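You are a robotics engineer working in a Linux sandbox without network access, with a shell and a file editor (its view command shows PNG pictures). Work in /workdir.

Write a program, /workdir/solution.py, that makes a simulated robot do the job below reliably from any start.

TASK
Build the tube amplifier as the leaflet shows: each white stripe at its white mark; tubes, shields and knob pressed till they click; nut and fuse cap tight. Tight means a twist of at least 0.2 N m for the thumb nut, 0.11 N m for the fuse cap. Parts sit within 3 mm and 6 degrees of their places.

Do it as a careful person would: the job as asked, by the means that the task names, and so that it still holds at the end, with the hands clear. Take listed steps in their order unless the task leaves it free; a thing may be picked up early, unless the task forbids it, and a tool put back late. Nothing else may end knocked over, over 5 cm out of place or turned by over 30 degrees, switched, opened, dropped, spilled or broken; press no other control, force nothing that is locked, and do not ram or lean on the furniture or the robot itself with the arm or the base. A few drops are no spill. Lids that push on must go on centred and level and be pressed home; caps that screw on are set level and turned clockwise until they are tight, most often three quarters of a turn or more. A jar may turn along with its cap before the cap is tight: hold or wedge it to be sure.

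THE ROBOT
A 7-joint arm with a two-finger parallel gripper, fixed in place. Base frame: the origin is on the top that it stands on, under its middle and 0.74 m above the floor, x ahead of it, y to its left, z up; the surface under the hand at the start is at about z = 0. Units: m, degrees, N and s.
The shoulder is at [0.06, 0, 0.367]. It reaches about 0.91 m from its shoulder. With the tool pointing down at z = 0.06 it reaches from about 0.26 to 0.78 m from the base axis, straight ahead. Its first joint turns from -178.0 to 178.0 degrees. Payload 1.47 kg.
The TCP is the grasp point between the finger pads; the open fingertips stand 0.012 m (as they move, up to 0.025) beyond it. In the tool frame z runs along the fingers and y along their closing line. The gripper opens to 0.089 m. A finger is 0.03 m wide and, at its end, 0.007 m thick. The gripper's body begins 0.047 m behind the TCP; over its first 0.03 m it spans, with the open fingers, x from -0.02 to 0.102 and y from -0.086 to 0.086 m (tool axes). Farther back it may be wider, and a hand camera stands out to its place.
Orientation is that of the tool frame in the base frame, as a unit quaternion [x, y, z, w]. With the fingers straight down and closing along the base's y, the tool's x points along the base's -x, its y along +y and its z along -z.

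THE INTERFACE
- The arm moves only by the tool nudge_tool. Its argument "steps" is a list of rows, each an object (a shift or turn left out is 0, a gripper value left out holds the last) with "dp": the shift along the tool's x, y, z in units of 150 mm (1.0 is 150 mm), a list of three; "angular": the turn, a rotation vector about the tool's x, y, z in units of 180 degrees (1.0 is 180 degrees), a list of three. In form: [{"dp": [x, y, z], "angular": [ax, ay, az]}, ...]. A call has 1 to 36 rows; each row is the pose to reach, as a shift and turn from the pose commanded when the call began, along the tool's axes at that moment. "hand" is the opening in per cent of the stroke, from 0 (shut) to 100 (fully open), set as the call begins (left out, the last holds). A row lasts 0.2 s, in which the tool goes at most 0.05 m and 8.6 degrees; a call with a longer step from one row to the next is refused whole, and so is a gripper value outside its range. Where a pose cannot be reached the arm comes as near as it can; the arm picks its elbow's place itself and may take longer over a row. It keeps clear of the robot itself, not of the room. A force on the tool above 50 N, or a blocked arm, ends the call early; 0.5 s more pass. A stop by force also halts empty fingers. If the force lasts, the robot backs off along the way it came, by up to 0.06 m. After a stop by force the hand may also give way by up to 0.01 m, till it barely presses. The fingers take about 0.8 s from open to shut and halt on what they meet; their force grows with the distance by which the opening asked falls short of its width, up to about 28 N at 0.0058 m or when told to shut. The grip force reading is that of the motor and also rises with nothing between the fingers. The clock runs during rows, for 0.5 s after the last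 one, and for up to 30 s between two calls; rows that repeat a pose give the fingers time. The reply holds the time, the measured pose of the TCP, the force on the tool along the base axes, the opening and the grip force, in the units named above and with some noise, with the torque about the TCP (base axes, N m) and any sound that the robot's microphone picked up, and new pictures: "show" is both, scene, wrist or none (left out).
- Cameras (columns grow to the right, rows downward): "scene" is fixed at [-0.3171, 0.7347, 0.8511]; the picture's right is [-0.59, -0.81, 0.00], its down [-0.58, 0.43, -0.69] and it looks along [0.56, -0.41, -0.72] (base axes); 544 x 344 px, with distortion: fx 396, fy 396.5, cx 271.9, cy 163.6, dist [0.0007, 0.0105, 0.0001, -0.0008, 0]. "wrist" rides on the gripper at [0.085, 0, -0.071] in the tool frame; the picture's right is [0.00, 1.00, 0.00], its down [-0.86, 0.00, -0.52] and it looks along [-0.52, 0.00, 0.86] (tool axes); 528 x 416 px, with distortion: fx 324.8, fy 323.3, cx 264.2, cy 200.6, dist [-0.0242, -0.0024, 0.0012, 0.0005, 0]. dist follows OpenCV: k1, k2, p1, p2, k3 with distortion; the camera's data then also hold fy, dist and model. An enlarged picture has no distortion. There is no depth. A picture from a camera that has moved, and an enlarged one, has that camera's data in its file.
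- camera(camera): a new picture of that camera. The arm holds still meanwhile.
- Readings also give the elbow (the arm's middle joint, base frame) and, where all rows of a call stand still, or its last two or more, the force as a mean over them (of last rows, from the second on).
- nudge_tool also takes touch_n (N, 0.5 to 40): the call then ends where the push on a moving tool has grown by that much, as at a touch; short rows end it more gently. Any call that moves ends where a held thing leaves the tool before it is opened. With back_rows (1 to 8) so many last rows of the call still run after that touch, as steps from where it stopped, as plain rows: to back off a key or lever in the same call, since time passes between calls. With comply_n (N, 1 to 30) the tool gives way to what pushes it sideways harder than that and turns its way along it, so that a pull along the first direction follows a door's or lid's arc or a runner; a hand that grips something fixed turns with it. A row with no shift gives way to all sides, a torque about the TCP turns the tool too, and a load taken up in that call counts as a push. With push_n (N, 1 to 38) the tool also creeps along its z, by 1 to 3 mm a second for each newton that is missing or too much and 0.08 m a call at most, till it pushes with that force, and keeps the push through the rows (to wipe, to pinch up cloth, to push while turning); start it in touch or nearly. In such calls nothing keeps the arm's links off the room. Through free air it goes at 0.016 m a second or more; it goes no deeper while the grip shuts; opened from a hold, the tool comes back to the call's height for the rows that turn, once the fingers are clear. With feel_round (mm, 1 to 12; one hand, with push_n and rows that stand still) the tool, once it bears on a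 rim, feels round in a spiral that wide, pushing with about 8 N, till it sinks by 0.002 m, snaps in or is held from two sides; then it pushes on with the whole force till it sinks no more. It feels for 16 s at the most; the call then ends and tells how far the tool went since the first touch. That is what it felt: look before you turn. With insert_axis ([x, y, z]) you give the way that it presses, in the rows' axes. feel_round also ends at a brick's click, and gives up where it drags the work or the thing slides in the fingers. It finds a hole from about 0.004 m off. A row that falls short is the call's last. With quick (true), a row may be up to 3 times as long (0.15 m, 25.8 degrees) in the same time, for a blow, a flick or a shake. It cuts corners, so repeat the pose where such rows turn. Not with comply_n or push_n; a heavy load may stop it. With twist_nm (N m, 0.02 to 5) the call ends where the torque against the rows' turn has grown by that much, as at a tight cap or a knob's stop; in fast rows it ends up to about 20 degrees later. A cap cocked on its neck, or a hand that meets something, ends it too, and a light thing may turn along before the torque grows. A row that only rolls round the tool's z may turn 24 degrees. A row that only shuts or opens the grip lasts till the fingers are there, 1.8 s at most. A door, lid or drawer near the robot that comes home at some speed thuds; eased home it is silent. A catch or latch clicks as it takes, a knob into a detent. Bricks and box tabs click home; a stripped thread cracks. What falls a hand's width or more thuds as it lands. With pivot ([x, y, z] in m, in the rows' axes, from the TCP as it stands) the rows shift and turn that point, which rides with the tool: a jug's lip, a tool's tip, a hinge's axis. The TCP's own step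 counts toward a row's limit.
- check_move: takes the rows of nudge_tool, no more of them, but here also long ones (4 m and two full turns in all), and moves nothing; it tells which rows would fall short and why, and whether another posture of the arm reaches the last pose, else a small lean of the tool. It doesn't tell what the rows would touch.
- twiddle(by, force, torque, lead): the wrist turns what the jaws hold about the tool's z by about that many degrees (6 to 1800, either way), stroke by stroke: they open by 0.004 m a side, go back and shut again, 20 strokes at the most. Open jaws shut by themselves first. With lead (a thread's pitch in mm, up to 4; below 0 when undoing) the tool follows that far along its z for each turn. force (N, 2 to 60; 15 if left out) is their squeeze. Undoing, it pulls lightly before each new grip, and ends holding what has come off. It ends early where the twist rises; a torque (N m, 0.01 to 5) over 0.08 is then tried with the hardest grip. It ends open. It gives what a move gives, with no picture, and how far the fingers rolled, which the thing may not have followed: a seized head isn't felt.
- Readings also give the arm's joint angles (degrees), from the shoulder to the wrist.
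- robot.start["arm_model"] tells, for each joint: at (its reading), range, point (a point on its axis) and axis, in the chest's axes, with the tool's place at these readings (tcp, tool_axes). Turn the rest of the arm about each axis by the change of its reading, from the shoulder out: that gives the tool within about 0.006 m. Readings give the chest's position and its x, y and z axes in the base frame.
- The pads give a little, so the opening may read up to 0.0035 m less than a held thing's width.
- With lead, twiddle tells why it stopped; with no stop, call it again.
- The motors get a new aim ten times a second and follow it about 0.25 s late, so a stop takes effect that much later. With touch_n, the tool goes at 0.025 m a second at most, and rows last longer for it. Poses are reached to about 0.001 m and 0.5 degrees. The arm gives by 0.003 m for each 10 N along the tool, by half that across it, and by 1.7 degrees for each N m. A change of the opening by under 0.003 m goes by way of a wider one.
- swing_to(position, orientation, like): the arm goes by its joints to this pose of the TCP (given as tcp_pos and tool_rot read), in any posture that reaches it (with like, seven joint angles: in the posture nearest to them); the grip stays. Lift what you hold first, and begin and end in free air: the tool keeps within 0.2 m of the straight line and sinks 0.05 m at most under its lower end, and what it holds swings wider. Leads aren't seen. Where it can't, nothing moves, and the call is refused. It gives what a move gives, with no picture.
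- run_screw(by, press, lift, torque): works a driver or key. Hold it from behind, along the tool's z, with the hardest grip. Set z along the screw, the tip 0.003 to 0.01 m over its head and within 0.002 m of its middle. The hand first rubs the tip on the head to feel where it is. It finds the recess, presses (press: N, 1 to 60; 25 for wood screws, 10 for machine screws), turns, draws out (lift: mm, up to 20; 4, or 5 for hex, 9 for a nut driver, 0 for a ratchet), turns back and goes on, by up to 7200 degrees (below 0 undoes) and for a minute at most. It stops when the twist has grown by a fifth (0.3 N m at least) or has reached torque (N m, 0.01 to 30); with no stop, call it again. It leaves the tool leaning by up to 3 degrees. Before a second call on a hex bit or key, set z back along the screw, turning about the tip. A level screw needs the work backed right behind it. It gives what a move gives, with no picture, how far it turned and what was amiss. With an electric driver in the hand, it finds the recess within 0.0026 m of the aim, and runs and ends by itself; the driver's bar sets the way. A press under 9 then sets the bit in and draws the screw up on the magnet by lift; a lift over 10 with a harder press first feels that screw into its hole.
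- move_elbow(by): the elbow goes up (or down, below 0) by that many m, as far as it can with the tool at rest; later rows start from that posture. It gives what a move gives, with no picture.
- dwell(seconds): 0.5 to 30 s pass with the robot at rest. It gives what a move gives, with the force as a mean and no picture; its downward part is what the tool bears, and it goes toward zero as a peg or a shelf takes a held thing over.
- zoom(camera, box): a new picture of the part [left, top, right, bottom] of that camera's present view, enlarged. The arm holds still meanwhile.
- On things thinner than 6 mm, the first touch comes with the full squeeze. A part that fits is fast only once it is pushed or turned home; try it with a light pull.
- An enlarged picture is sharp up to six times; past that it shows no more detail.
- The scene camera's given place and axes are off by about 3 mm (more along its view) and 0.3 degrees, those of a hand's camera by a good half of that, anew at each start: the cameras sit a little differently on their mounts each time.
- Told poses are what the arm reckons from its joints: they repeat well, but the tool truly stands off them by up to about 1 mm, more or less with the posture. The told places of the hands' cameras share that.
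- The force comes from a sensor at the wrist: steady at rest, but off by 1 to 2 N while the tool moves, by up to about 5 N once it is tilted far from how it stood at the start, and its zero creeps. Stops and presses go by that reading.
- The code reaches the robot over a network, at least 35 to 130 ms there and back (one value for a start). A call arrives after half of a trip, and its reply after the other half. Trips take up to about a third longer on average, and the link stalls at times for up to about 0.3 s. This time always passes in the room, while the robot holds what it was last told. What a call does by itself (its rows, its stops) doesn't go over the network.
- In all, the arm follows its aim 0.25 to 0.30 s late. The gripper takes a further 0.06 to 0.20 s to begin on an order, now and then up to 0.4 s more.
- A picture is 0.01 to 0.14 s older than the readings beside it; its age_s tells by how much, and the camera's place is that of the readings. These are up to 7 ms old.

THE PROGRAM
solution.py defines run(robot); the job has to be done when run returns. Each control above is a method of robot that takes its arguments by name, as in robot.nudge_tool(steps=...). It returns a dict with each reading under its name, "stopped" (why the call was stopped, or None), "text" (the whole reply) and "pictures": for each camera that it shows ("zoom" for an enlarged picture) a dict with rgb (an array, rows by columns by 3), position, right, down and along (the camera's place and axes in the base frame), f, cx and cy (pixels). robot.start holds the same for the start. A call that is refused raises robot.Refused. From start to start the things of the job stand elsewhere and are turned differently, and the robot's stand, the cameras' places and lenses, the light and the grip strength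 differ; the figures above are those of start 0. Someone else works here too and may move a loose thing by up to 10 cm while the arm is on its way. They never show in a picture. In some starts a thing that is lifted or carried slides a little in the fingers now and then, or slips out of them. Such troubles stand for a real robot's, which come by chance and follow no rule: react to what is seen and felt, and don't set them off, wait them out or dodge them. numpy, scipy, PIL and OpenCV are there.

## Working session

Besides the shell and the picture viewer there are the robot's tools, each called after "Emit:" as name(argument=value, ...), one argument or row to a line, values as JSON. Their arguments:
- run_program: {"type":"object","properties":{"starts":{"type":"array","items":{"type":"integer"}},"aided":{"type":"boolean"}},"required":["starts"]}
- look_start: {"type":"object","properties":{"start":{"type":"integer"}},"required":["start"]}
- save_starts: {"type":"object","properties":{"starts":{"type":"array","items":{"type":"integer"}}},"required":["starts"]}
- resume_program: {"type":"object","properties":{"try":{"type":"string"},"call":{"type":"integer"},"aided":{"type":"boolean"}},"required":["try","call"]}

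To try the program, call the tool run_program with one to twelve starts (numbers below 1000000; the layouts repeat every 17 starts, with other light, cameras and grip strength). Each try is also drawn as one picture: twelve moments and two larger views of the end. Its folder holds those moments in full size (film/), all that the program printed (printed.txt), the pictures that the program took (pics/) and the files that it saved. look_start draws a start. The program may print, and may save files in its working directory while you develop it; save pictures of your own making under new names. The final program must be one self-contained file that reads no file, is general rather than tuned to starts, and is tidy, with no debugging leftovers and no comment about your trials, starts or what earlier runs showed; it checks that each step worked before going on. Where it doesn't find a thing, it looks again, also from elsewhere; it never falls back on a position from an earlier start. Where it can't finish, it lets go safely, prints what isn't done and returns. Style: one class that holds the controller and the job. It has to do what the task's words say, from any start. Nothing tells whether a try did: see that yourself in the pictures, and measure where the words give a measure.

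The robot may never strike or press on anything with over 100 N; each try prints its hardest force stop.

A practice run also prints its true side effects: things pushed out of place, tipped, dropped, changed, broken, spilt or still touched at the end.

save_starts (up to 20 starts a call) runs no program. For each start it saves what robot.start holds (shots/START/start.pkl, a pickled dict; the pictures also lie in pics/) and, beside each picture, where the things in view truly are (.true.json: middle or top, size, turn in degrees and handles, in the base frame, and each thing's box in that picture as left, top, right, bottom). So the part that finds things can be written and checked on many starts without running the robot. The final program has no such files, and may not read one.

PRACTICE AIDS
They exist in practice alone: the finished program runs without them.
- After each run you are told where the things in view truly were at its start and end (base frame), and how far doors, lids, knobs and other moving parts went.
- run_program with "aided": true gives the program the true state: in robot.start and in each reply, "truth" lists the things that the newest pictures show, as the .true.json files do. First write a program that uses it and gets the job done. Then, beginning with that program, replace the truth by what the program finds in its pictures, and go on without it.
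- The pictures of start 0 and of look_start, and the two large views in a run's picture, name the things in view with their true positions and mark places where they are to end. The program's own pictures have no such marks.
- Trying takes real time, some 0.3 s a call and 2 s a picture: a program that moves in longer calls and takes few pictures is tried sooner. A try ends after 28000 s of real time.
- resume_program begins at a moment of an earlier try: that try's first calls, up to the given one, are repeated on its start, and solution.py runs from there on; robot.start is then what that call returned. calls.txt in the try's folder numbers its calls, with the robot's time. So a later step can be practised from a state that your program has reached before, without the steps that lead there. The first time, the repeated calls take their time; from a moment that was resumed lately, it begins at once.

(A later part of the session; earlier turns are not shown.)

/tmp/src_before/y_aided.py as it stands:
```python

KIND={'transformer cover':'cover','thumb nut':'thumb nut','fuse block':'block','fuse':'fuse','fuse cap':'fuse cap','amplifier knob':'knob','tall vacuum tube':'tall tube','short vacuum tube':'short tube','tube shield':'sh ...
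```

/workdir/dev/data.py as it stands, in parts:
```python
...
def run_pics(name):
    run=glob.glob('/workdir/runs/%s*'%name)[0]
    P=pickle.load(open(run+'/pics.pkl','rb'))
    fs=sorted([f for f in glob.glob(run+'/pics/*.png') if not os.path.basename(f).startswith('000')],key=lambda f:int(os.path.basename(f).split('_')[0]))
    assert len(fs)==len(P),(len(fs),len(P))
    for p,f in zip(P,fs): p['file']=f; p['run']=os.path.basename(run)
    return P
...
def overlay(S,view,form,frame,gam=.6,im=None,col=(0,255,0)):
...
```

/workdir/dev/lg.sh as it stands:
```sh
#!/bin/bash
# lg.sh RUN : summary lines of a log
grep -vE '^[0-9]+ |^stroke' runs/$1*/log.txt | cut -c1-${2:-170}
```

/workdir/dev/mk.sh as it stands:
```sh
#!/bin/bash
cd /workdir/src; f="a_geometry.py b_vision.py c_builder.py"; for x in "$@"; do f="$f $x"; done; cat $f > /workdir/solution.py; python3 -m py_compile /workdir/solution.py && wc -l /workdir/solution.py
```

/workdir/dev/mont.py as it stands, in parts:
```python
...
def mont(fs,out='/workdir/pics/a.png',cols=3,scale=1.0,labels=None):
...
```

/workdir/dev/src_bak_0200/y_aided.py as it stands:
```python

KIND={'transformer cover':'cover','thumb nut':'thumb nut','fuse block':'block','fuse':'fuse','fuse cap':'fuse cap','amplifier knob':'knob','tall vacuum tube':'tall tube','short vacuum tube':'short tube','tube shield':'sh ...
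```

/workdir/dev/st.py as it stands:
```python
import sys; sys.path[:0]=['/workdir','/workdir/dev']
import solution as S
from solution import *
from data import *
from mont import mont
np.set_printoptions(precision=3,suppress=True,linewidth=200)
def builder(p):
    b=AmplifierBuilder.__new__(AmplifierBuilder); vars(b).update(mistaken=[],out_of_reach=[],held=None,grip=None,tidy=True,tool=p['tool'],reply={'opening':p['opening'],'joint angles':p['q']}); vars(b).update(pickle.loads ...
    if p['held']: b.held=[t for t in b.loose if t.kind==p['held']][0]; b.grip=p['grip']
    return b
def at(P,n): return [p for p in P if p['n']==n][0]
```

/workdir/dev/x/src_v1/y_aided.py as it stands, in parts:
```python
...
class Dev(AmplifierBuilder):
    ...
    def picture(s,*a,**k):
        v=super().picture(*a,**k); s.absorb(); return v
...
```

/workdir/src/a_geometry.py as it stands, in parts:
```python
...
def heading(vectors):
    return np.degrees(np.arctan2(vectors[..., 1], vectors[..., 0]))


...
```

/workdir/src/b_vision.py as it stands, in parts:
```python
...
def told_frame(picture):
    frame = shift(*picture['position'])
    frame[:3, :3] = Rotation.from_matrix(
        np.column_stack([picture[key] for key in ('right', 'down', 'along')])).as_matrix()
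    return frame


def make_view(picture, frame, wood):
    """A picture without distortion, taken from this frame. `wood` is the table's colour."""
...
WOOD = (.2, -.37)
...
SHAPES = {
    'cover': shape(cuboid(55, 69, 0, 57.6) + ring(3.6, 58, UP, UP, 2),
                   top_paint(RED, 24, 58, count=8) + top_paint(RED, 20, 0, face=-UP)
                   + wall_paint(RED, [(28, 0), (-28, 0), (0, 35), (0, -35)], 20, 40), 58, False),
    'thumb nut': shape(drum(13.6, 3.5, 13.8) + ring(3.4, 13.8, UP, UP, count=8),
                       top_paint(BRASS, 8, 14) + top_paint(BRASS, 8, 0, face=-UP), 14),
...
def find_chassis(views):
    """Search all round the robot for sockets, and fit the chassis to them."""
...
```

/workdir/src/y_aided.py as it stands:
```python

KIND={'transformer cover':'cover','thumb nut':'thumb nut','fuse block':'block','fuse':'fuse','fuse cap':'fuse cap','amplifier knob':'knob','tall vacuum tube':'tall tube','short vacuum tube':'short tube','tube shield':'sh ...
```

Emit:
run_program(
  starts=[144,145,146,147,148,149,150,151],
  aided=true,
)

```text
start 144: the program ran to its end; ended at 971 s after 660 calls; force stops 0; side effects: none; picture: runs/033_start144/film.png
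truly, at the start (base frame, m): amplifier chassis middle [0.284, -0.035, 0.06], turned -130.0 degrees; transformer cover middle [0.24, -0.452, 0.029], turned -60.0 degrees; tall vacuum tube middle [0.6, 0.258, 0.017], turned -81.0 degrees; tall vacuum tube middle [0.4, 0.127, 0.017], turned 29.0 degrees; short vacuum tube middle [0.593, 0.013, 0.037], turned -10.0 degrees; short vacuum tube middle [0.461, 0.235, 0.015], turned 65.0 degrees; tube shield middle [0.489, -0.042, 0.039], turned 151.0 degrees; tube shield middle [0.707, 0.011, 0.039], turned 115.0 degrees; thumb nut middle [0.194, -0.223, 0.007], turned 138.0 degrees; fuse cap middle [0.335, -0.172, 0.013], turned -76.0 degrees; amplifier knob middle [0.225, -0.318, 0.009], turned -61.0 degrees; leaflet middle [0.558, -0.233, 0.133], turned -135.0 degrees; tube holder middle [0.544, 0.127, 0.009], turned -133.0 degrees
truly, at the end (base frame, m): amplifier chassis middle [0.283, -0.035, 0.06], turned -130.0 degrees; transformer cover middle [0.259, -0.121, 0.079], turned -130.0 degrees; tall vacuum tube middle [0.326, -0.049, 0.102], turned -129.0 degrees; tall vacuum tube middle [0.372, 0.006, 0.102], turned -129.0 degrees; short vacuum tube middle [0.266, 0.001, 0.088], turned -130.0 degrees; short vacuum tube middle [0.312, 0.056, 0.088], turned -128.0 degrees; tube shield middle [0.312, 0.056, 0.089], turned 171.0 degrees; tube shield middle [0.266, 0.001, 0.089], turned -114.0 degrees; thumb nut middle [0.259, -0.121, 0.115], turned 178.0 degrees; fuse cap middle [0.219, -0.041, 0.075], turned -44.0 degrees; amplifier knob middle [0.181, -0.085, 0.062], turned -129.0 degrees; tube holder middle [0.544, 0.127, 0.009], turned -133.0 degrees; leaflet middle [0.558, -0.233, 0.133], turned -135.0 degrees
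All done.
cpu 72 MB 420 calls 660 pics 122 robot time 971.0

start 145: the program ran to its end; ended at 1009 s after 698 calls; force stops 0; side effects: none; picture: runs/033_start145/film.png
truly, at the start (base frame, m): amplifier chassis middle [0.24, -0.116, 0.06], turned -130.0 degrees; transformer cover middle [0.11, -0.368, 0.029], turned 25.0 degrees; tall vacuum tube middle [0.597, -0.112, 0.017], turned -26.0 degrees; tall vacuum tube middle [0.431, 0.069, 0.056], turned 174.0 degrees; short vacuum tube middle [0.45, -0.106, 0.037], turned -30.0 degrees; short vacuum tube middle [0.498, 0.085, 0.042], turned -176.0 degrees; tube shield middle [0.249, 0.113, 0.039], turned 114.0 degrees; tube shield middle [0.57, 0.154, 0.039], turned 163.0 degrees; thumb nut middle [0.249, -0.293, 0.007], turned 77.0 degrees; fuse cap middle [0.084, -0.246, 0.013], turned 97.0 degrees; tube holder middle [0.473, 0.043, 0.009], turned -166.0 degrees
truly, at the end (base frame, m): amplifier chassis middle [0.248, -0.121, 0.06], turned -124.0 degrees; transformer cover middle [0.232, -0.209, 0.079], turned 56.0 degrees; tall vacuum tube middle [0.333, -0.072, 0.102], turned -123.0 degrees; tall vacuum tube middle [0.292, -0.132, 0.102], turned -122.0 degrees; short vacuum tube middle [0.268, -0.028, 0.088], turned -124.0 degrees; short vacuum tube middle [0.228, -0.087, 0.088], turned -123.0 degrees; tube shield middle [0.228, -0.087, 0.089], turned 70.0 degrees; tube shield middle [0.268, -0.028, 0.089], turned 140.0 degrees; thumb nut middle [0.232, -0.209, 0.115], turned -69.0 degrees; fuse cap middle [0.184, -0.133, 0.075], turned 149.0 degrees; amplifier knob middle [0.152, -0.181, 0.062], turned -126.0 degrees; tube holder middle [0.473, 0.043, 0.009],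 turned -166.0 degrees; leaflet middle [0.432, -0.342, 0.133], turned -136.0 degrees
All done.
cpu 86 MB 407 calls 698 pics 122 robot time 1008.6

start 146: the program ran to its end; ended at 967 s after 665 calls; force stops 0; side effects: none; picture: runs/033_start146/film.png
truly, at the start (base frame, m): amplifier chassis middle [0.027, -0.238, 0.06], turned 172.0 degrees; transformer cover middle [-0.237, -0.376, 0.029], turned 7.0 degrees; tall vacuum tube middle [0.345, -0.364, 0.056], turned -164.0 degrees; tall vacuum tube middle [0.31, -0.119, 0.017], turned -101.0 degrees; short vacuum tube middle [0.21, -0.328, 0.015], turned 146.0 degrees; short vacuum tube middle [0.459, -0.114, 0.037], turned -85.0 degrees; tube shield middle [0.465, -0.291, 0.039], turned 49.0 degrees; tube shield middle [0.392, -0.485, 0.039], turned -83.0 degrees; thumb nut middle [0.004, -0.407, 0.007], turned 76.0 degrees; fuse cap middle [-0.277, -0.246, 0.013], turned 90.0 degrees; amplifier knob middle [-0.083, -0.407, 0.009], turned -120.0 degrees; tube holder middle [0.309, -0.33, 0.009], turned -179.0 degrees
truly, at the end (base frame, m): amplifier chassis middle [0.027, -0.237, 0.06], turned 172.0 degrees; transformer cover middle [-0.059, -0.263, 0.079], turned 173.0 degrees; tall vacuum tube middle [0.037, -0.281, 0.102], turned 173.0 degrees; tall vacuum tube middle [0.109, -0.29, 0.102], turned 172.0 degrees; short vacuum tube middle [0.119, -0.213, 0.088], turned 174.0 degrees; short vacuum tube middle [0.048, -0.204, 0.088], turned 173.0 degrees; tube shield middle [0.048, -0.204, 0.089], turned -38.0 degrees; tube shield middle [0.119, -0.213, 0.089], turned -170.0 degrees; fuse cap middle [-0.013, -0.186, 0.075], turned 133.0 degrees; amplifier knob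 middle [-0.07, -0.178, 0.062], turned 172.0 degrees; tube holder middle [0.309, -0.33, 0.009], turned -178.0 degrees; leaflet middle [0.113, -0.557, 0.133], turned -179.0 degrees; fuse block middle [-0.242, -0.183, 0.007], turned -151.0 degrees
All done.
cpu 79 MB 427 calls 665 pics 119 robot time 967.2

start 147: the program ran to its end; ended at 929 s after 622 calls; force stops 0; side effects: none; picture: runs/033_start147/film.png
truly, at the start (base frame, m): amplifier chassis middle [0.239, 0.187, 0.06], turned -94.0 degrees; transformer cover middle [0.392, 0.024, 0.029], turned 58.0 degrees; tall vacuum tube middle [0.34, 0.551, 0.056], turned -60.0 degrees; tall vacuum tube middle [0.155, 0.485, 0.017], turned -60.0 degrees; short vacuum tube middle [0.336, 0.379, 0.037], turned -153.0 degrees; short vacuum tube middle [0.183, 0.59, 0.037], turned 78.0 degrees; tube shield middle [0.456, 0.483, 0.039], turned -134.0 degrees; tube shield middle [0.091, 0.662, 0.039], turned -43.0 degrees; thumb nut middle [0.382, -0.07, 0.007], turned -158.0 degrees; fuse cap middle [0.463, -0.09, 0.013], turned 11.0 degrees; amplifier knob middle [0.261, -0.174, 0.009], turned 134.0 degrees; leaflet middle [0.556, 0.2, 0.133], turned -90.0 degrees; fuse block middle [0.29, -0.04, 0.007], turned -111.0 degrees
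truly, at the end (base frame, m): amplifier chassis middle [0.239, 0.186, 0.06], turned -94.0 degrees; transformer cover middle [0.27, 0.103, 0.079], turned 86.0 degrees; tall vacuum tube middle [0.282, 0.2, 0.102], turned -94.0 degrees; tall vacuum tube middle [0.287, 0.271, 0.102], turned -96.0 degrees; short vacuum tube middle [0.209, 0.277, 0.088], turned -95.0 degrees; short vacuum tube middle [0.204, 0.205, 0.088], turned -91.0 degrees; tube shield middle [0.209, 0.277, 0.089], turned 165.0 degrees; tube shield middle [0.204, 0.205, 0.089], turned 69.0 degrees; thumb nut middle [0.269, 0.102, 0.115], turned -133.0 degrees; fuse cap middle [0.19, 0.144, 0.075], turned 99.0 degrees; amplifier knob middle [0.186, 0.086, 0.062], turned -94.0 degrees; tube holder middle [0.315, 0.508, 0.009], turned -75.0 degrees; leaflet middle [0.556, 0.2, 0.133], turned -90.0 degrees; fuse block middle [0.29, -0.04, 0.007], turned -111.0 degrees
All done.
cpu 83 MB 411 calls 622 pics 120 robot time 928.7

start 148: the program ran to its end; ended at 886 s after 617 calls; force stops 0; side effects: none; picture: runs/033_start148/film.png
truly, at the start (base frame, m): amplifier chassis middle [0.344, -0.042, 0.06], turned -125.0 degrees; transformer cover middle [0.334, -0.385, 0.029], turned 40.0 degrees; tall vacuum tube middle [0.669, 0.077, 0.017], turned -44.0 degrees; tall vacuum tube middle [0.31, 0.202, 0.017], turned -2.0 degrees; short vacuum tube middle [0.511, 0.113, 0.042], turned -108.0 degrees; short vacuum tube middle [0.465, 0.277, 0.037], turned -57.0 degrees; tube shield middle [0.501, 0.332, 0.039], turned -113.0 degrees; tube shield middle [0.757, 0.123, 0.039], turned 12.0 degrees; thumb nut middle [0.176, -0.192, 0.007], turned 27.0 degrees; fuse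 cap middle [0.095, -0.354, 0.013], turned -90.0 degrees; amplifier knob middle [0.253, -0.237, 0.009], turned -67.0 degrees; leaflet middle [0.528, -0.186, 0.133], turned -136.0 degrees; tube holder middle [0.509, 0.163, 0.009], turned -133.0 degrees
truly, at the end (base frame, m): amplifier chassis middle [0.343, -0.042, 0.06], turned -125.0 degrees; transformer cover middle [0.326, -0.13, 0.079], turned 55.0 degrees; tall vacuum tube middle [0.428, 0.006, 0.102], turned -125.0 degrees; tall vacuum tube middle [0.387, -0.053, 0.102], turned -126.0 degrees; short vacuum tube middle [0.323, -0.008, 0.088], turned -125.0 degrees; short vacuum tube middle [0.364, 0.051, 0.088], turned -124.0 degrees; tube shield middle [0.323, -0.008, 0.089], turned -157.0 degrees; tube shield middle [0.364, 0.051, 0.089], turned 147.0 degrees; thumb nut middle [0.326, -0.129, 0.115], turned 121.0 degrees; fuse cap middle [0.279, -0.053, 0.075], turned -54.0 degrees; amplifier knob middle [0.246, -0.101, 0.062], turned -125.0 degrees; tube holder middle [0.509, 0.163, 0.009], turned -133.0 degrees; leaflet middle [0.528, -0.186, 0.133], turned -136.0 degrees
All done.
cpu 80 MB 444 calls 617 pics 119 robot time 886.4

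start 149: the program ran to its end; ended at 1070 s after 733 calls; force stops 0; side effects: none; picture: runs/033_start149/film.png
truly, at the start (base frame, m): amplifier chassis middle [0.272, -0.058, 0.06], turned -126.0 degrees; transformer cover middle [0.15, -0.367, 0.029], turned 97.0 degrees; tall vacuum tube middle [0.616, 0.166, 0.017], turned 134.0 degrees; tall vacuum tube middle [0.524, -0.105, 0.017], turned -42.0 degrees; short vacuum tube middle [0.645, 0.093, 0.015], turned 57.0 degrees; short vacuum tube middle [0.412, 0.154, 0.037], turned 123.0 degrees; tube shield middle [0.594, 0.26, 0.039], turned -50.0 degrees; tube shield middle [0.639, -0.023, 0.039], turned 116.0 degrees; fuse cap middle [0.328, -0.201, 0.013], turned -104.0 degrees; tube holder middle [0.509, 0.092, 0.009], turned -133.0 degrees
truly, at the end (base frame, m): amplifier chassis middle [0.288, -0.067, 0.06], turned -116.0 degrees; transformer cover middle [0.284, -0.156, 0.079], turned 63.0 degrees; tall vacuum tube middle [0.332, -0.071, 0.102], turned -117.0 degrees; tall vacuum tube middle [0.364, -0.006, 0.102], turned -116.0 degrees; short vacuum tube middle [0.294, 0.028, 0.088], turned -115.0 degrees; short vacuum tube middle [0.262, -0.036, 0.088], turned -115.0 degrees; tube shield middle [0.262, -0.036, 0.089], turned -117.0 degrees; tube shield middle [0.294, 0.028, 0.089], turned 120.0 degrees; thumb nut middle [0.284, -0.156, 0.115], turned -127.0 degrees; fuse cap middle [0.226, -0.088, 0.075], turned 28.0 degrees; amplifier knob middle [0.201, -0.14, 0.062], turned -116.0 degrees; tube holder middle [0.509, 0.092, 0.009], turned -133.0 degrees; leaflet middle [0.527, -0.272, 0.133], turned -136.0 degrees; fuse block middle [0.096, -0.282, 0.007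], turned -161.0 degrees
All done.
cpu 94 MB 420 calls 733 pics 145 robot time 1070.0

start 150: the program ran to its end; ended at 883 s after 573 calls; force stops 0; side effects: none; picture: runs/033_start150/film.png
truly, at the start (base frame, m): amplifier chassis middle [0.324, -0.105, 0.06], turned -135.0 degrees; transformer cover middle [0.185, -0.47, 0.029], turned -36.0 degrees; tall vacuum tube middle [0.616, 0.103, 0.056], turned -94.0 degrees; tall vacuum tube middle [0.225, 0.139, 0.017], turned 46.0 degrees; short vacuum tube middle [0.593, 0.037, 0.042], turned -84.0 degrees; short vacuum tube middle [0.323, 0.157, 0.037], turned 0.0 degrees; tube shield middle [0.611, 0.239, 0.039], turned 27.0 degrees; tube shield middle [0.445, 0.257, 0.039], turned -175.0 degrees; thumb nut middle [0.133, -0.201, 0.007], turned -63.0 degrees; fuse cap middle [0.249, -0.361, 0.013], turned -90.0 degrees; amplifier knob middle [0.064, -0.41, 0.009], turned -87.0 degrees; leaflet middle [0.52, -0.26, 0.133], turned -136.0 degrees
truly, at the end (base frame, m): amplifier chassis middle [0.323, -0.105, 0.06], turned -134.0 degrees; transformer cover middle [0.292, -0.188, 0.079], turned 46.0 degrees; tall vacuum tube middle [0.365, -0.123, 0.102], turned -133.0 degrees; tall vacuum tube middle [0.415, -0.071, 0.102], turned -135.0 degrees; short vacuum tube middle [0.309, -0.068, 0.088], turned -132.0 degrees; short vacuum tube middle [0.359, -0.017, 0.088], turned -135.0 degrees; tube shield middle [0.359, -0.017, 0.089], turned -127.0 degrees; tube shield middle [0.309, -0.068, 0.089], turned 140.0 degrees; thumb nut middle [0.292, -0.188, 0.115], turned 31.0 degrees; fuse cap middle [0.258, -0.105, 0.075], turned -58.0 degrees; amplifier knob middle [0.218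, -0.147, 0.062], turned -135.0 degrees; leaflet middle [0.52, -0.26, 0.133], turned -136.0 degrees; tube holder middle [0.571, 0.081, 0.009], turned -109.0 degrees; fuse block middle [0.072, -0.157, 0.007], turned -140.0 degrees
All done.
cpu 85 MB 426 calls 573 pics 116 robot time 882.8

start 151: the program ran to its end; ended at 1702 s after 1109 calls; force stops 0; side effects: none; picture: runs/033_start151/film.png
truly, at the start (base frame, m): amplifier chassis middle [0.292, 0.134, 0.06], turned -23.0 degrees; transformer cover middle [0.342, -0.189, 0.029], turned -23.0 degrees; fuse middle [0.482, -0.005, 0.016], turned -30.0 degrees; tall vacuum tube middle [0.105, 0.525, 0.017], turned 136.0 degrees; tall vacuum tube middle [0.092, 0.278, 0.017], turned -7.0 degrees; short vacuum tube middle [0.126, 0.374, 0.037], turned 35.0 degrees; short vacuum tube middle [0.13, 0.463, 0.037], turned 101.0 degrees; tube shield middle [-0.057, 0.411, 0.039], turned -62.0 degrees; tube shield middle [-0.006, 0.47, 0.039], turned 142.0 degrees; thumb nut middle [0.544, -0.051, 0.007], turned -43.0 degrees; fuse cap middle [0.52, 0.049, 0.013], turned 8.0 degrees; leaflet middle [0.474, 0.312, 0.133], turned -46.0 degrees
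truly, at the end (base frame, m): amplifier chassis middle [0.292, 0.134, 0.06], turned -23.0 degrees; transformer cover middle [0.382, 0.135, 0.079], turned -23.0 degrees; tall vacuum tube middle [0.024, 0.278, 0.056], turned 6.0 degrees; tall vacuum tube middle [0.092, 0.278, 0.017], turned -7.0 degrees; short vacuum tube middle [0.126, 0.374, 0.037], turned 35.0 degrees; short vacuum tube middle [0.13, 0.463, 0.037], turned 101.0 degrees; tube shield middle [-0.057, 0.411, 0.039], turned -62.0 degrees; tube shield middle [-0.006, 0.47, 0.039], turned 142.0 degrees; thumb nut middle [0.382, 0.134, 0.115], turned 106.0 degrees; fuse cap middle [0.316, 0.073, 0.075], turned 172.0 degrees; amplifier knob middle [0.369, 0.05, 0.062], turned -23.0 degrees; leaflet middle [0.474, 0.312, 0.133], turned -46.0 degrees; fuse block middle [0.481, -0.005, 0.007], turned -30.0 degrees
dev time limit
survey: the chassis is not seen well enough
fuse cap: the fingers did not close on it
fuse cap: it does not catch the thread
cpu 1356 MB 436 calls 1110 pics 280 robot time 1701.6
```

```bash
cd /workdir; for s in 144 145 146 147 148 149 150; do echo "$s: $(grep -E "^(INJECT|UNPLUG|seat_error.*(tube|knob)|tight)" runs/033_start$s/log.txt | sed 's/seat_error //; s/ tube//; s/\[.*\]//' | tr '\n' ';')"; done; echo; bash dev/lg.sh 033_start151 130 | grep -vE "^(check_chassis|judge_seat)" | head -150
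```

```text
144: tight 0.301  27.9;tight 0.159  27.7;knob True 1.2 az -20;INJECT tall -5.7;tall True 4.1 az -5;UNPLUG tall 4.1;tall True 0.1 az -5;tall True 0.4 az -6;INJECT short 5.2;short True -4.6 az 10;UNPLUG short -4.6;short True -0.3 az 10;INJECT short -8.9;short True 7.7 az -5;UNPLUG short 7.7;short True 1.7 az -4;
145: tight 0.29  28.0;tight 0.077  28.1;tight 0.231  27.5;knob True -2.1 az -11;INJECT tall -7.1;tall True 5.6 az -25;UNPLUG tall 5.6;tall True 0.9 az -26;tall True 1.7 az -10;short True 2.3 az -10;INJECT short 8.1;short True -6.8 az 5;UNPLUG short -6.8;short True 1.6 az 5;
146: tight 0.22  21.8;tight 0.38  21.7;knob True 0.0 az -8;INJECT tall -5.2;tall True 4.9 az -22;UNPLUG tall 4.9;tall True 0.3 az -23;INJECT tall 8.0;tall True -8.2 az -8;UNPLUG tall -8.2;tall True -1.8 az -8;INJECT short 8.4;short True -9.5 az -22;UNPLUG short -9.5;short True -2.6 az -23;INJECT short -5.7;short True 10.0 az -7;UNPLUG short 10.0;short True 0.6 az -8;
147: tight 0.241  27.8;tight 0.214  27.7;INJECT knob -5.4;knob True 6.3 az 19;UNPLUG knob 6.3;knob True -1.2 az 19;tall True -0.5 az 4;tall True -2.5 az 4;short True 2.0 az 4;INJECT short 8.4;short True -8.4 az 4;UNPLUG short -8.4;short True -1.0 az 4;
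148: tight 0.279  27.4;tight 0.144  27.9;INJECT knob 6.8;knob True -5.7 az -10;UNPLUG knob -5.7;knob True -0.5 az -10;tall True -1.9 az -9;tall True -1.8 az 5;INJECT short -7.3;short True 7.6 az -9;UNPLUG short 7.6;short True 0.3 az -9;INJECT short -9.2;short True 6.6 az 4;UNPLUG short 6.6;short True 0.2 az 5;
149: tight 0.35  28.1;tight 0.15  27.9;knob True 2.2 az -19;INJECT tall 6.2;tall True -6.4 az -19;UNPLUG tall -6.4;tall True -0.3 az -19;tall True 0.4 az -3;short True 2.6 az -3;short True 1.1 az -4;
150: tight 0.271  28.2;tight 0.199  28.1;INJECT knob 6.1;knob True -6.1 az -16;UNPLUG knob -6.1;knob True -0.3 az -15;tall True 0.6 az -16;tall True -1.9 az -0;short True 2.5 az -0;short True -0.2 az -1;

survey 0.09 [-31.7  54.4] -12.39
survey: the chassis is not seen well enough
survey 0.86 [-0.  -2.5] 0.07
stock 14 0.65 holder 1.23 [-16. 249.   9.] block 1.02 [482.  -5.   7.] short tube 1.17 [130. 463.  37.] fuse 1.11 [481.  -5.  16.]
measure cover [0.7829 0.8   ] like 0.94 moved [-0.8 -0.4  0. ] axis [0. 0. 1.]
===== cover [ 0.3417 -0.1889  0.    ] upright
plan   0.0/0
check_place cover [0.6105 0.6667] like 0.74 moved [-0.1 -0.2  0. ] axis [0. 0. 1.]
check_grip cover [-0.5  0.  -0.5] [-0. -0.  0.]
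height cover 0.4 False [0.9 0.9]
seat_error cover True 0 az 83
measure thumb nut [0.7906 0.8333] like 0.96 moved [-0.2 -0.4  0. ] axis [0. 0. 1.]
===== thumb nut [ 0.5435 -0.0509  0.    ] upright
plan   4.5/0
check_place thumb nut [0.6815 0.7143] like 0.82 moved [ 0.1 -0.3  0. ] axis [0. 0. 1.]
check_grip thumb nut [-1.  0.  0.] [0. 0. 0.]
height thumb nut 5.9 False [0.8 0.1]
tight 0.26 [0.05, 0.12, 0.26] 27.7
seat_error thumb nut True 0 az -32
measure fuse [0.3766 0.4057] like 1.14 moved [ 0.1 -0.2  0. ] axis [0. 0. 1.]
===== fuse [ 0.4815 -0.005   0.    ] upright
plan   0.3/8
check_place fuse [0.2502 0.121 ] like 0.69 moved [ 0.3 -0.2  0. ] axis [0. 0. 1.]
check_grip fuse [-0.5  0.   0. ] [-0.  0.  0.]
height fuse 17.2 False [0.6 0.5]
height fuse -2.3 False [0.1 0.3]
seat_error fuse True 0 az -2
measure fuse cap [0.7064 0.5838] like 0.82 moved [0.3 0.  0. ] axis [0. 0. 1.]
===== fuse cap [0.52   0.0491 0.    ] upright
plan   1.5/8
check_place fuse cap [0.5206 0.5395] like 0.63 moved [-0.1  0.2  0. ] axis [0. 0. 1.]
fuse cap: the fingers did not close on it
stock 6 0.75 fuse cap 1.01 [551.   2.  13.] missing []
measure fuse cap [0.6536 0.6859] like 0.79 moved [-0.1  0.3  0. ] axis [0. 0. 1.]
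===== fuse cap [0.5509 0.0022 0.    ] upright
plan   1.5/8
check_place fuse cap [0.5415 0.506 ] like 0.64 moved [0.1 0.3 0. ] axis [0. 0. 1.]
check_grip fuse cap [ 0.   0.  -0.5] [ 0.  0. -0.]
height fuse cap 8.3 False [0.5 0.4]
fuse cap: it does not catch the thread
check_grip fuse cap [0.5 0.  0. ] [ 0.  0. -0.]
stock 6 0.75 missing []
measure fuse cap [0.7124 0.6207] like 0.84 moved [-0.3  0.1  0. ] axis [ 0. -0.  1.]
===== fuse cap [0.5501 0.0028 0.    ] upright
plan   1.5/8
check_place fuse cap [0.5363 0.5095] like 0.64 moved [-0.1  0.2  0. ] axis [ 0. -0.  1.]
check_grip fuse cap [ 0.   0.  -0.5] [-0. -0.  0.]
height fuse cap 6.3 False [0.1 0.3]
tight 0.162 [0.04, 0.11, 0.16] 27.8
seat_error fuse cap True 0 az -87
measure knob [0.6293 0.6792] like 0.90 moved [-0.5  0.2  0. ] axis [0. 0. 1.]
measure stripe -99.2 1.23
===== knob [ 0.4828 -0.2399  0.    ] upright
plan   0.2/0
check_place knob [0.5347 0.3522] like 0.71 moved [-0.  0.  0.] axis [0. 0. 1.]
check_grip knob [0. 0. 0.] [ 0. -0.  0.]
INJECT knob 6.2
height knob 8.7 False [-0.6  0.4]
height knob 0.5 True [-0.6  0.7]
seat_error knob True -6.3 az -142
UNPLUG knob -6.3
height knob 0.0 True [ 0.2 -0. ]
seat_error knob True 1.2 az -127
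measure tall tube [0.4091 0.6493] like 0.98 moved [ 0.  -0.5  0. ] axis [0.69 0.72 0.  ]
===== tall tube [0.0697 0.4881 0.0175] lying
plan stand tall tube 1.3/65
check_place tall tube [0.4314 0.6033] like 1.00 moved [-0.  -0.2  0. ] axis [0.69 0.72 0.  ]
check_grip tall tube [-0.5  0.   0. ] [-0.  0.  0.]
height tall tube 0.7 False [ 0.7 -0.5]
measure tall tube [0.4162 0.6358] like 0.99 moved [-0.4  0.1  0. ] axis [-0.  0.  1.]
measure stripe 178.9 0.03
measure tall tube [0.451  0.6501] like 1.06 moved [0.1 0.1 0. ] axis [-0.  0.  1.]
measure stripe 18.4 0.15
measure tall tube [0.462  0.6938] like 1.09 moved [-0. -0.  0.] axis [-0.  0.  1.]
measure stripe 18.5 0.15
measure tall tube [0.4599 0.7062] like 1.09 moved [-0.1 -0.1  0. ] axis [-0.  0.  1.]
measure stripe 19.1 0.14
stock 5 0.75 tall tube 1.04 [ 24. 278.  56.] missing []
measure tall tube [0.4047 0.645 ] like 0.97 moved [0.1 0.3 0. ] axis [0. 0. 1.]
measure stripe 0.0 0.00
measure tall tube [0.4314 0.697 ] like 1.04 moved [-0.  0.  0.] axis [0. 0. 1.]
measure stripe 179.0 0.00
measure tall tube [0.4512 0.7149] like 1.08 moved [-0.  0.  0.] axis [0. 0. 1.]
measure stripe -151.0 0.00
measure tall tube [0.4653 0.7075] like 1.10 moved [0. 0. 0.] axis [0. 0. 1.]
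measure stripe -83.1 0.30
stock 5 0.75 tall tube 1.15 [ 24. 278.  56.] missing []
measure tall tube [0.3994 0.6841] like 0.97 moved [0.2 0.3 0. ] axis [0. 0. 1.]
measure stripe 0.0 0.00
measure tall tube [0.4278 0.7301] like 1.04 moved [-0.  -0.1  0. ] axis [0. 0. 1.]
measure stripe 179.0 0.00
measure tall tube [0.4505 0.7479] like 1.09 moved [-0.  0.  0.] axis [0. 0. 1.]
measure stripe -152.0 0.00
measure tall tube [0.4634 0.7311] like 1.11 moved [0. 0. 0.] axis [0. 0. 1.]
measure stripe -82.3 0.42
stock 5 0.75 missing ['tall tube']
stock 12 0.7 tall tube 1.24 [ 24. 278.  56.] missing []
measure tall tube [0.4063 0.6953] like 0.99 moved [0.1 0.2 0. ] axis [0. 0. 1.]
measure stripe 0.0 0.00
measure tall tube [0.4276 0.7255] like 1.04 moved [ 0.  -0.2  0. ] axis [0. 0. 1.]
measure stripe 178.0 0.00
measure tall tube [0.4499 0.7457] like 1.09 moved [-0.   0.1  0. ] axis [0. 0. 1.]
measure stripe -151.0 0.00
measure tall tube [0.4641 0.7357] like 1.11 moved [ 0. -0.  0.] axis [0. 0. 1.]
measure stripe -81.9 0.36
stock 5 0.75 missing ['tall tube']
stock 12 0.7 missing ['tall tube']
stock 14 0.58 tall tube 0.77 [ 28. 282.  68.] missing []
measure tall tube [0.1646 0.4218] like 0.45 moved [-3.7 -3.7  0. ] axis [0. 0. 1.]
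measure tall tube [0.4379 0.7829] like 1.08 moved [  0.3   0.1 -13. ] axis [-0.  0.  1.]
measure stripe -82.4 0.31
measure tall tube [0.451  0.7722] like 1.10 moved [-0.1 -0.   0. ] axis [-0.  0.  1.]
measure stripe -81.5 0.28
measure tall tube [0.4681 0.7672] like 1.13 moved [-0.  0.  0.] axis [-0.  0.  1.]
measure stripe -81.5 0.28
stock 5 0.75 missing ['tall tube']
stock 12 0.7 missing ['tall tube']
stock 14 0.58 tall tube 0.74 [ 28. 282.  68.] missing []
measure tall tube [0.1747 0.5199] like 0.51 moved [-4.2 -3.7  0. ] axis [0. 0. 1.]
measure tall tube [0.4595 0.6974] like 1.09 moved [  0.2  -0.4 -13.2] axis [0. 0. 1.]
measure stripe -79.0 0.20
measure tall tube [0.4624 0.7212] like 1.10 moved [-0.1  0.   0. ] axis [0. 0. 1.]
measure stripe -78.7 0.20
measure tall tube [0.4623 0.7246] like 1.10 moved [ 0. -0.  0.] axis [0. 0. 1.]
measure stripe -78.7 0.20
stock 5 0.75 missing ['tall tube']
stock 12 0.7 missing ['tall tube']
stock 14 0.58 tall tube 0.88 [ 28. 282.  68.] missing []
measure tall tube [0.1635 0.4638] like 0.47 moved [-3.4 -4.5  0. ] axis [0. 0. 1.]
measure tall tube [0.4365 0.808 ] like 1.09 moved [ -0.3   0.6 -12.8] axis [ 0. -0.  1.]
measure stripe -61.3 0.37
measure tall tube [0.4502 0.795 ] like 1.11 moved [-0.  0.  0.] axis [ 0. -0.  1.]
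measure stripe -61.3 0.37
measure tall tube [0.4633 0.7974] like 1.13 moved [-0.1  0.1  0. ] axis [ 0. -0.  1.]
measure stripe -59.6 0.37
stock 5 0.75 missing ['tall tube']
stock 12 0.7 missing ['tall tube']
```

```bash
cd /workdir; head -40 runs/033_start151/log.txt | cut -c1-170 | head -32; awk '{if(NR>1 && $2-p>6) print $1, $2-p, $4; p=$2}' runs/033_start151/calls.txt | tr '\n' ';'; grep -E "fingers did not" -B7 runs/033_start151/log.txt | cut -c1-160
```

```text
1 survey/scene_picture camera
2 survey/rise 5  t2 p 381.4 336.8 400.4 F -0.1 -0.2 -0.5 Mz 0.0 o88.8 q 40 -3 6 108 0 75 -134 
3 survey/scene_picture camera
4 survey camera
5 survey/swing swing_to REFUSED it found no way there; nothing moved
6 survey 24  t7 p -33.5 196.0 400.1 F 0.1 0.0 -0.2 Mz 0.0 o88.8 q 94 -56 13 146 11 89 -68 ["out of reach, approached as far as the arm can: row 16 (row 16: the arm would 
7 survey/scene_picture camera
8 survey camera
survey 0.09 [-31.7  54.4] -12.39
survey: the chassis is not seen well enough
9 recover/rise 2  t38 p -32.9 196.5 419.6 F -0.2 0.1 -0.3 Mz 0.0 o88.8 q 93 -54 13 142 10 92 -68 
10 survey/scene_picture camera
11 survey/rise 2  t40 p -33.1 196.3 439.7 F -0.2 0.0 0.0 Mz 0.0 o88.8 q 93 -53 12 138 10 94 -68 
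12 survey/scene_picture camera
13 survey camera
14 survey/swing 0  t43 p 371.7 180.1 400.2 F -0.2 -0.2 -0.5 Mz 0.01 o88.8 q 30 -23 0 128 0 76 0 
15 survey/scene_picture camera
16 survey camera
survey 0.86 [-0.  -2.5] 0.07
17 chassis_views/look_at/travel 1 {'hand': 78.65} t46 p 371.6 180.2 400.2 F -0.2 -0.5 -0.1 Mz 0.0 o69.9 q 30 -23 0 128 0 76 0 
18 look_at/travel/swing 0  t49 p 233.6 138.1 399.9 F -0.1 0.0 -0.5 Mz 0.0 o69.9 q 35 -41 2 138 1 95 112 
19 chassis_views/look_at/travel 6  t51 p 233.7 138.8 177.3 F -0.3 -0.6 0.2 Mz 0.0 o69.9 q 35 -24 4 166 2 50 112 
20 survey/chassis_views zoom
21 survey/chassis_views camera
22 chassis_views/look_at/travel 2 {'hand': 78.65} t52 p 234.0 138.2 241.6 F -0.3 -0.1 0.1 Mz 0.01 o69.9 q 36 -35 3 161 2 66 112 
23 look_at/travel/swing 0  t55 p 240.2 145.6 241.7 F 0.0 -0.7 0.0 Mz -0.01 o69.9 q 40 -32 0 159 0 65 9 
24 chassis_views/look_at/travel 2  t56 p 240.5 144.0 201.6 F -0.4 -0.2 0.1 Mz 0.01 o69.9 q 39 -27 0 163 0 56 9 
25 survey/chassis_views zoom
26 survey/chassis_views camera
27 chassis_views/look_at/travel 1 {'hand': 78.65} t57 p 240.5 144.0 201.9 F -0.1 -0.3 0.0 Mz 0.0 o69.9 q 39 -27 0 163 0 56 9 
28 look_at/travel/swing 0  t60 p 232.0 145.5 201.4 F -0.3 -0.6 -0.2 Mz -0.01 o69.9 q 42 -28 -2 164 -1 56 -110 
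29 chassis_views/look_at/travel 1  t60 p 231.2 145.8 178.3 F -0.5 0.4 0.0 Mz 0.02 o69.9 q 42 -24 -2 166 -1 50 -109 
8 31 nudge_tool;75 30.8 nudge_tool;224 8.1 nudge_tool;281 6.9 nudge_tool;460 6.3 swing_to;646 11.8 nudge_tool;661 12.9 nudge_tool;707 9 nudge_tool;732 10.4 nudge_tool;747 6.8 nudge_tool;759 9.2 nudge_tool;785 17.1 nudge_tool;807 6.6 swing_to;821 6.4 nudge_tool;858 18.1 nudge_tool;905 14.8 nudge_tool;933 6.6 nudge_tool;955 13.4 nudge_tool;970 16.1 nudge_tool;1021 18.2 nudge_tool;1043 6.6 swing_to;1057 6.3 nudge_tool;1092 6.9 swing_to;1094 13.1 nudge_tool;1107 7.7 nudge_tool;check_place fuse cap [0.5206 0.5395] like 0.63 moved [-0.1  0.2  0. ] axis [0. 0. 1.]
243 require_reach/can_follow/ask check ['every row is in reach']
244 take/grasp 2  t394 p 513.5 47.5 66.0 F 1.0 -0.1 -0.5 Mz 0.01 o38.5 q 7 26 0 138 3 8 -7 
245 take/grasp 7 {'touch_n': 5} t396 p 518.8 49.3 35.4 F 1.0 -0.1 -0.5 Mz 0.01 o38.1 q 7 32 0 135 4 4 -7 
246 take/grasp/fingers 1 {'hand': 0.0} t397 p 518.9 49.2 35.4 F 0.9 -0.2 -0.6 Mz 0.01 o0.0 q 6 32 0 135 4 5 -7 
247 take/grasp/fingers 1 {'hand': 42.7} t398 p 518.8 49.2 35.3 F 0.9 -0.2 -0.6 Mz 0.01 o38.1 q 6 32 0 135 4 5 -7 
248 take/grasp 5  t400 p 505.7 46.5 126.1 F 1.1 0.1 -0.4 Mz 0.0 o38.1 q 6 14 0 141 3 17 -7 
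fuse cap: the fingers did not close on it
```

```bash
cd /workdir; dev/mk.sh y_aided.py; cat > dev/t11.py <<'E'
from st import *
import time
P=run_pics('033_start151')
ims=[]
for p in P[:3]:
    v=make_view(picture(p),told_frame(p['pic']),WOOD); 
    t=time.time(); f,s=find_chassis([v]); print(p['n'],p['camera'],f[:3,3],heading(f[:3,0]),s,time.time()-t)
    ims.append(overlay(S,v,SHAPES['chassis'],f))
mont(ims)
E
python3 dev/t11.py
```

```text
2054 /workdir/solution.py
1 scene [-0.087  0.071  0.   ] -90.05566663278398 0.2826273562799703 0.3881394863128662
3 scene [-0.161  0.073  0.   ] -87.21797067257971 0.2864094956814149 0.34192466735839844
4 wrist [ 0.291  0.135 -0.   ] -22.65283320455321 0.49883301817166903 0.44701433181762695
```

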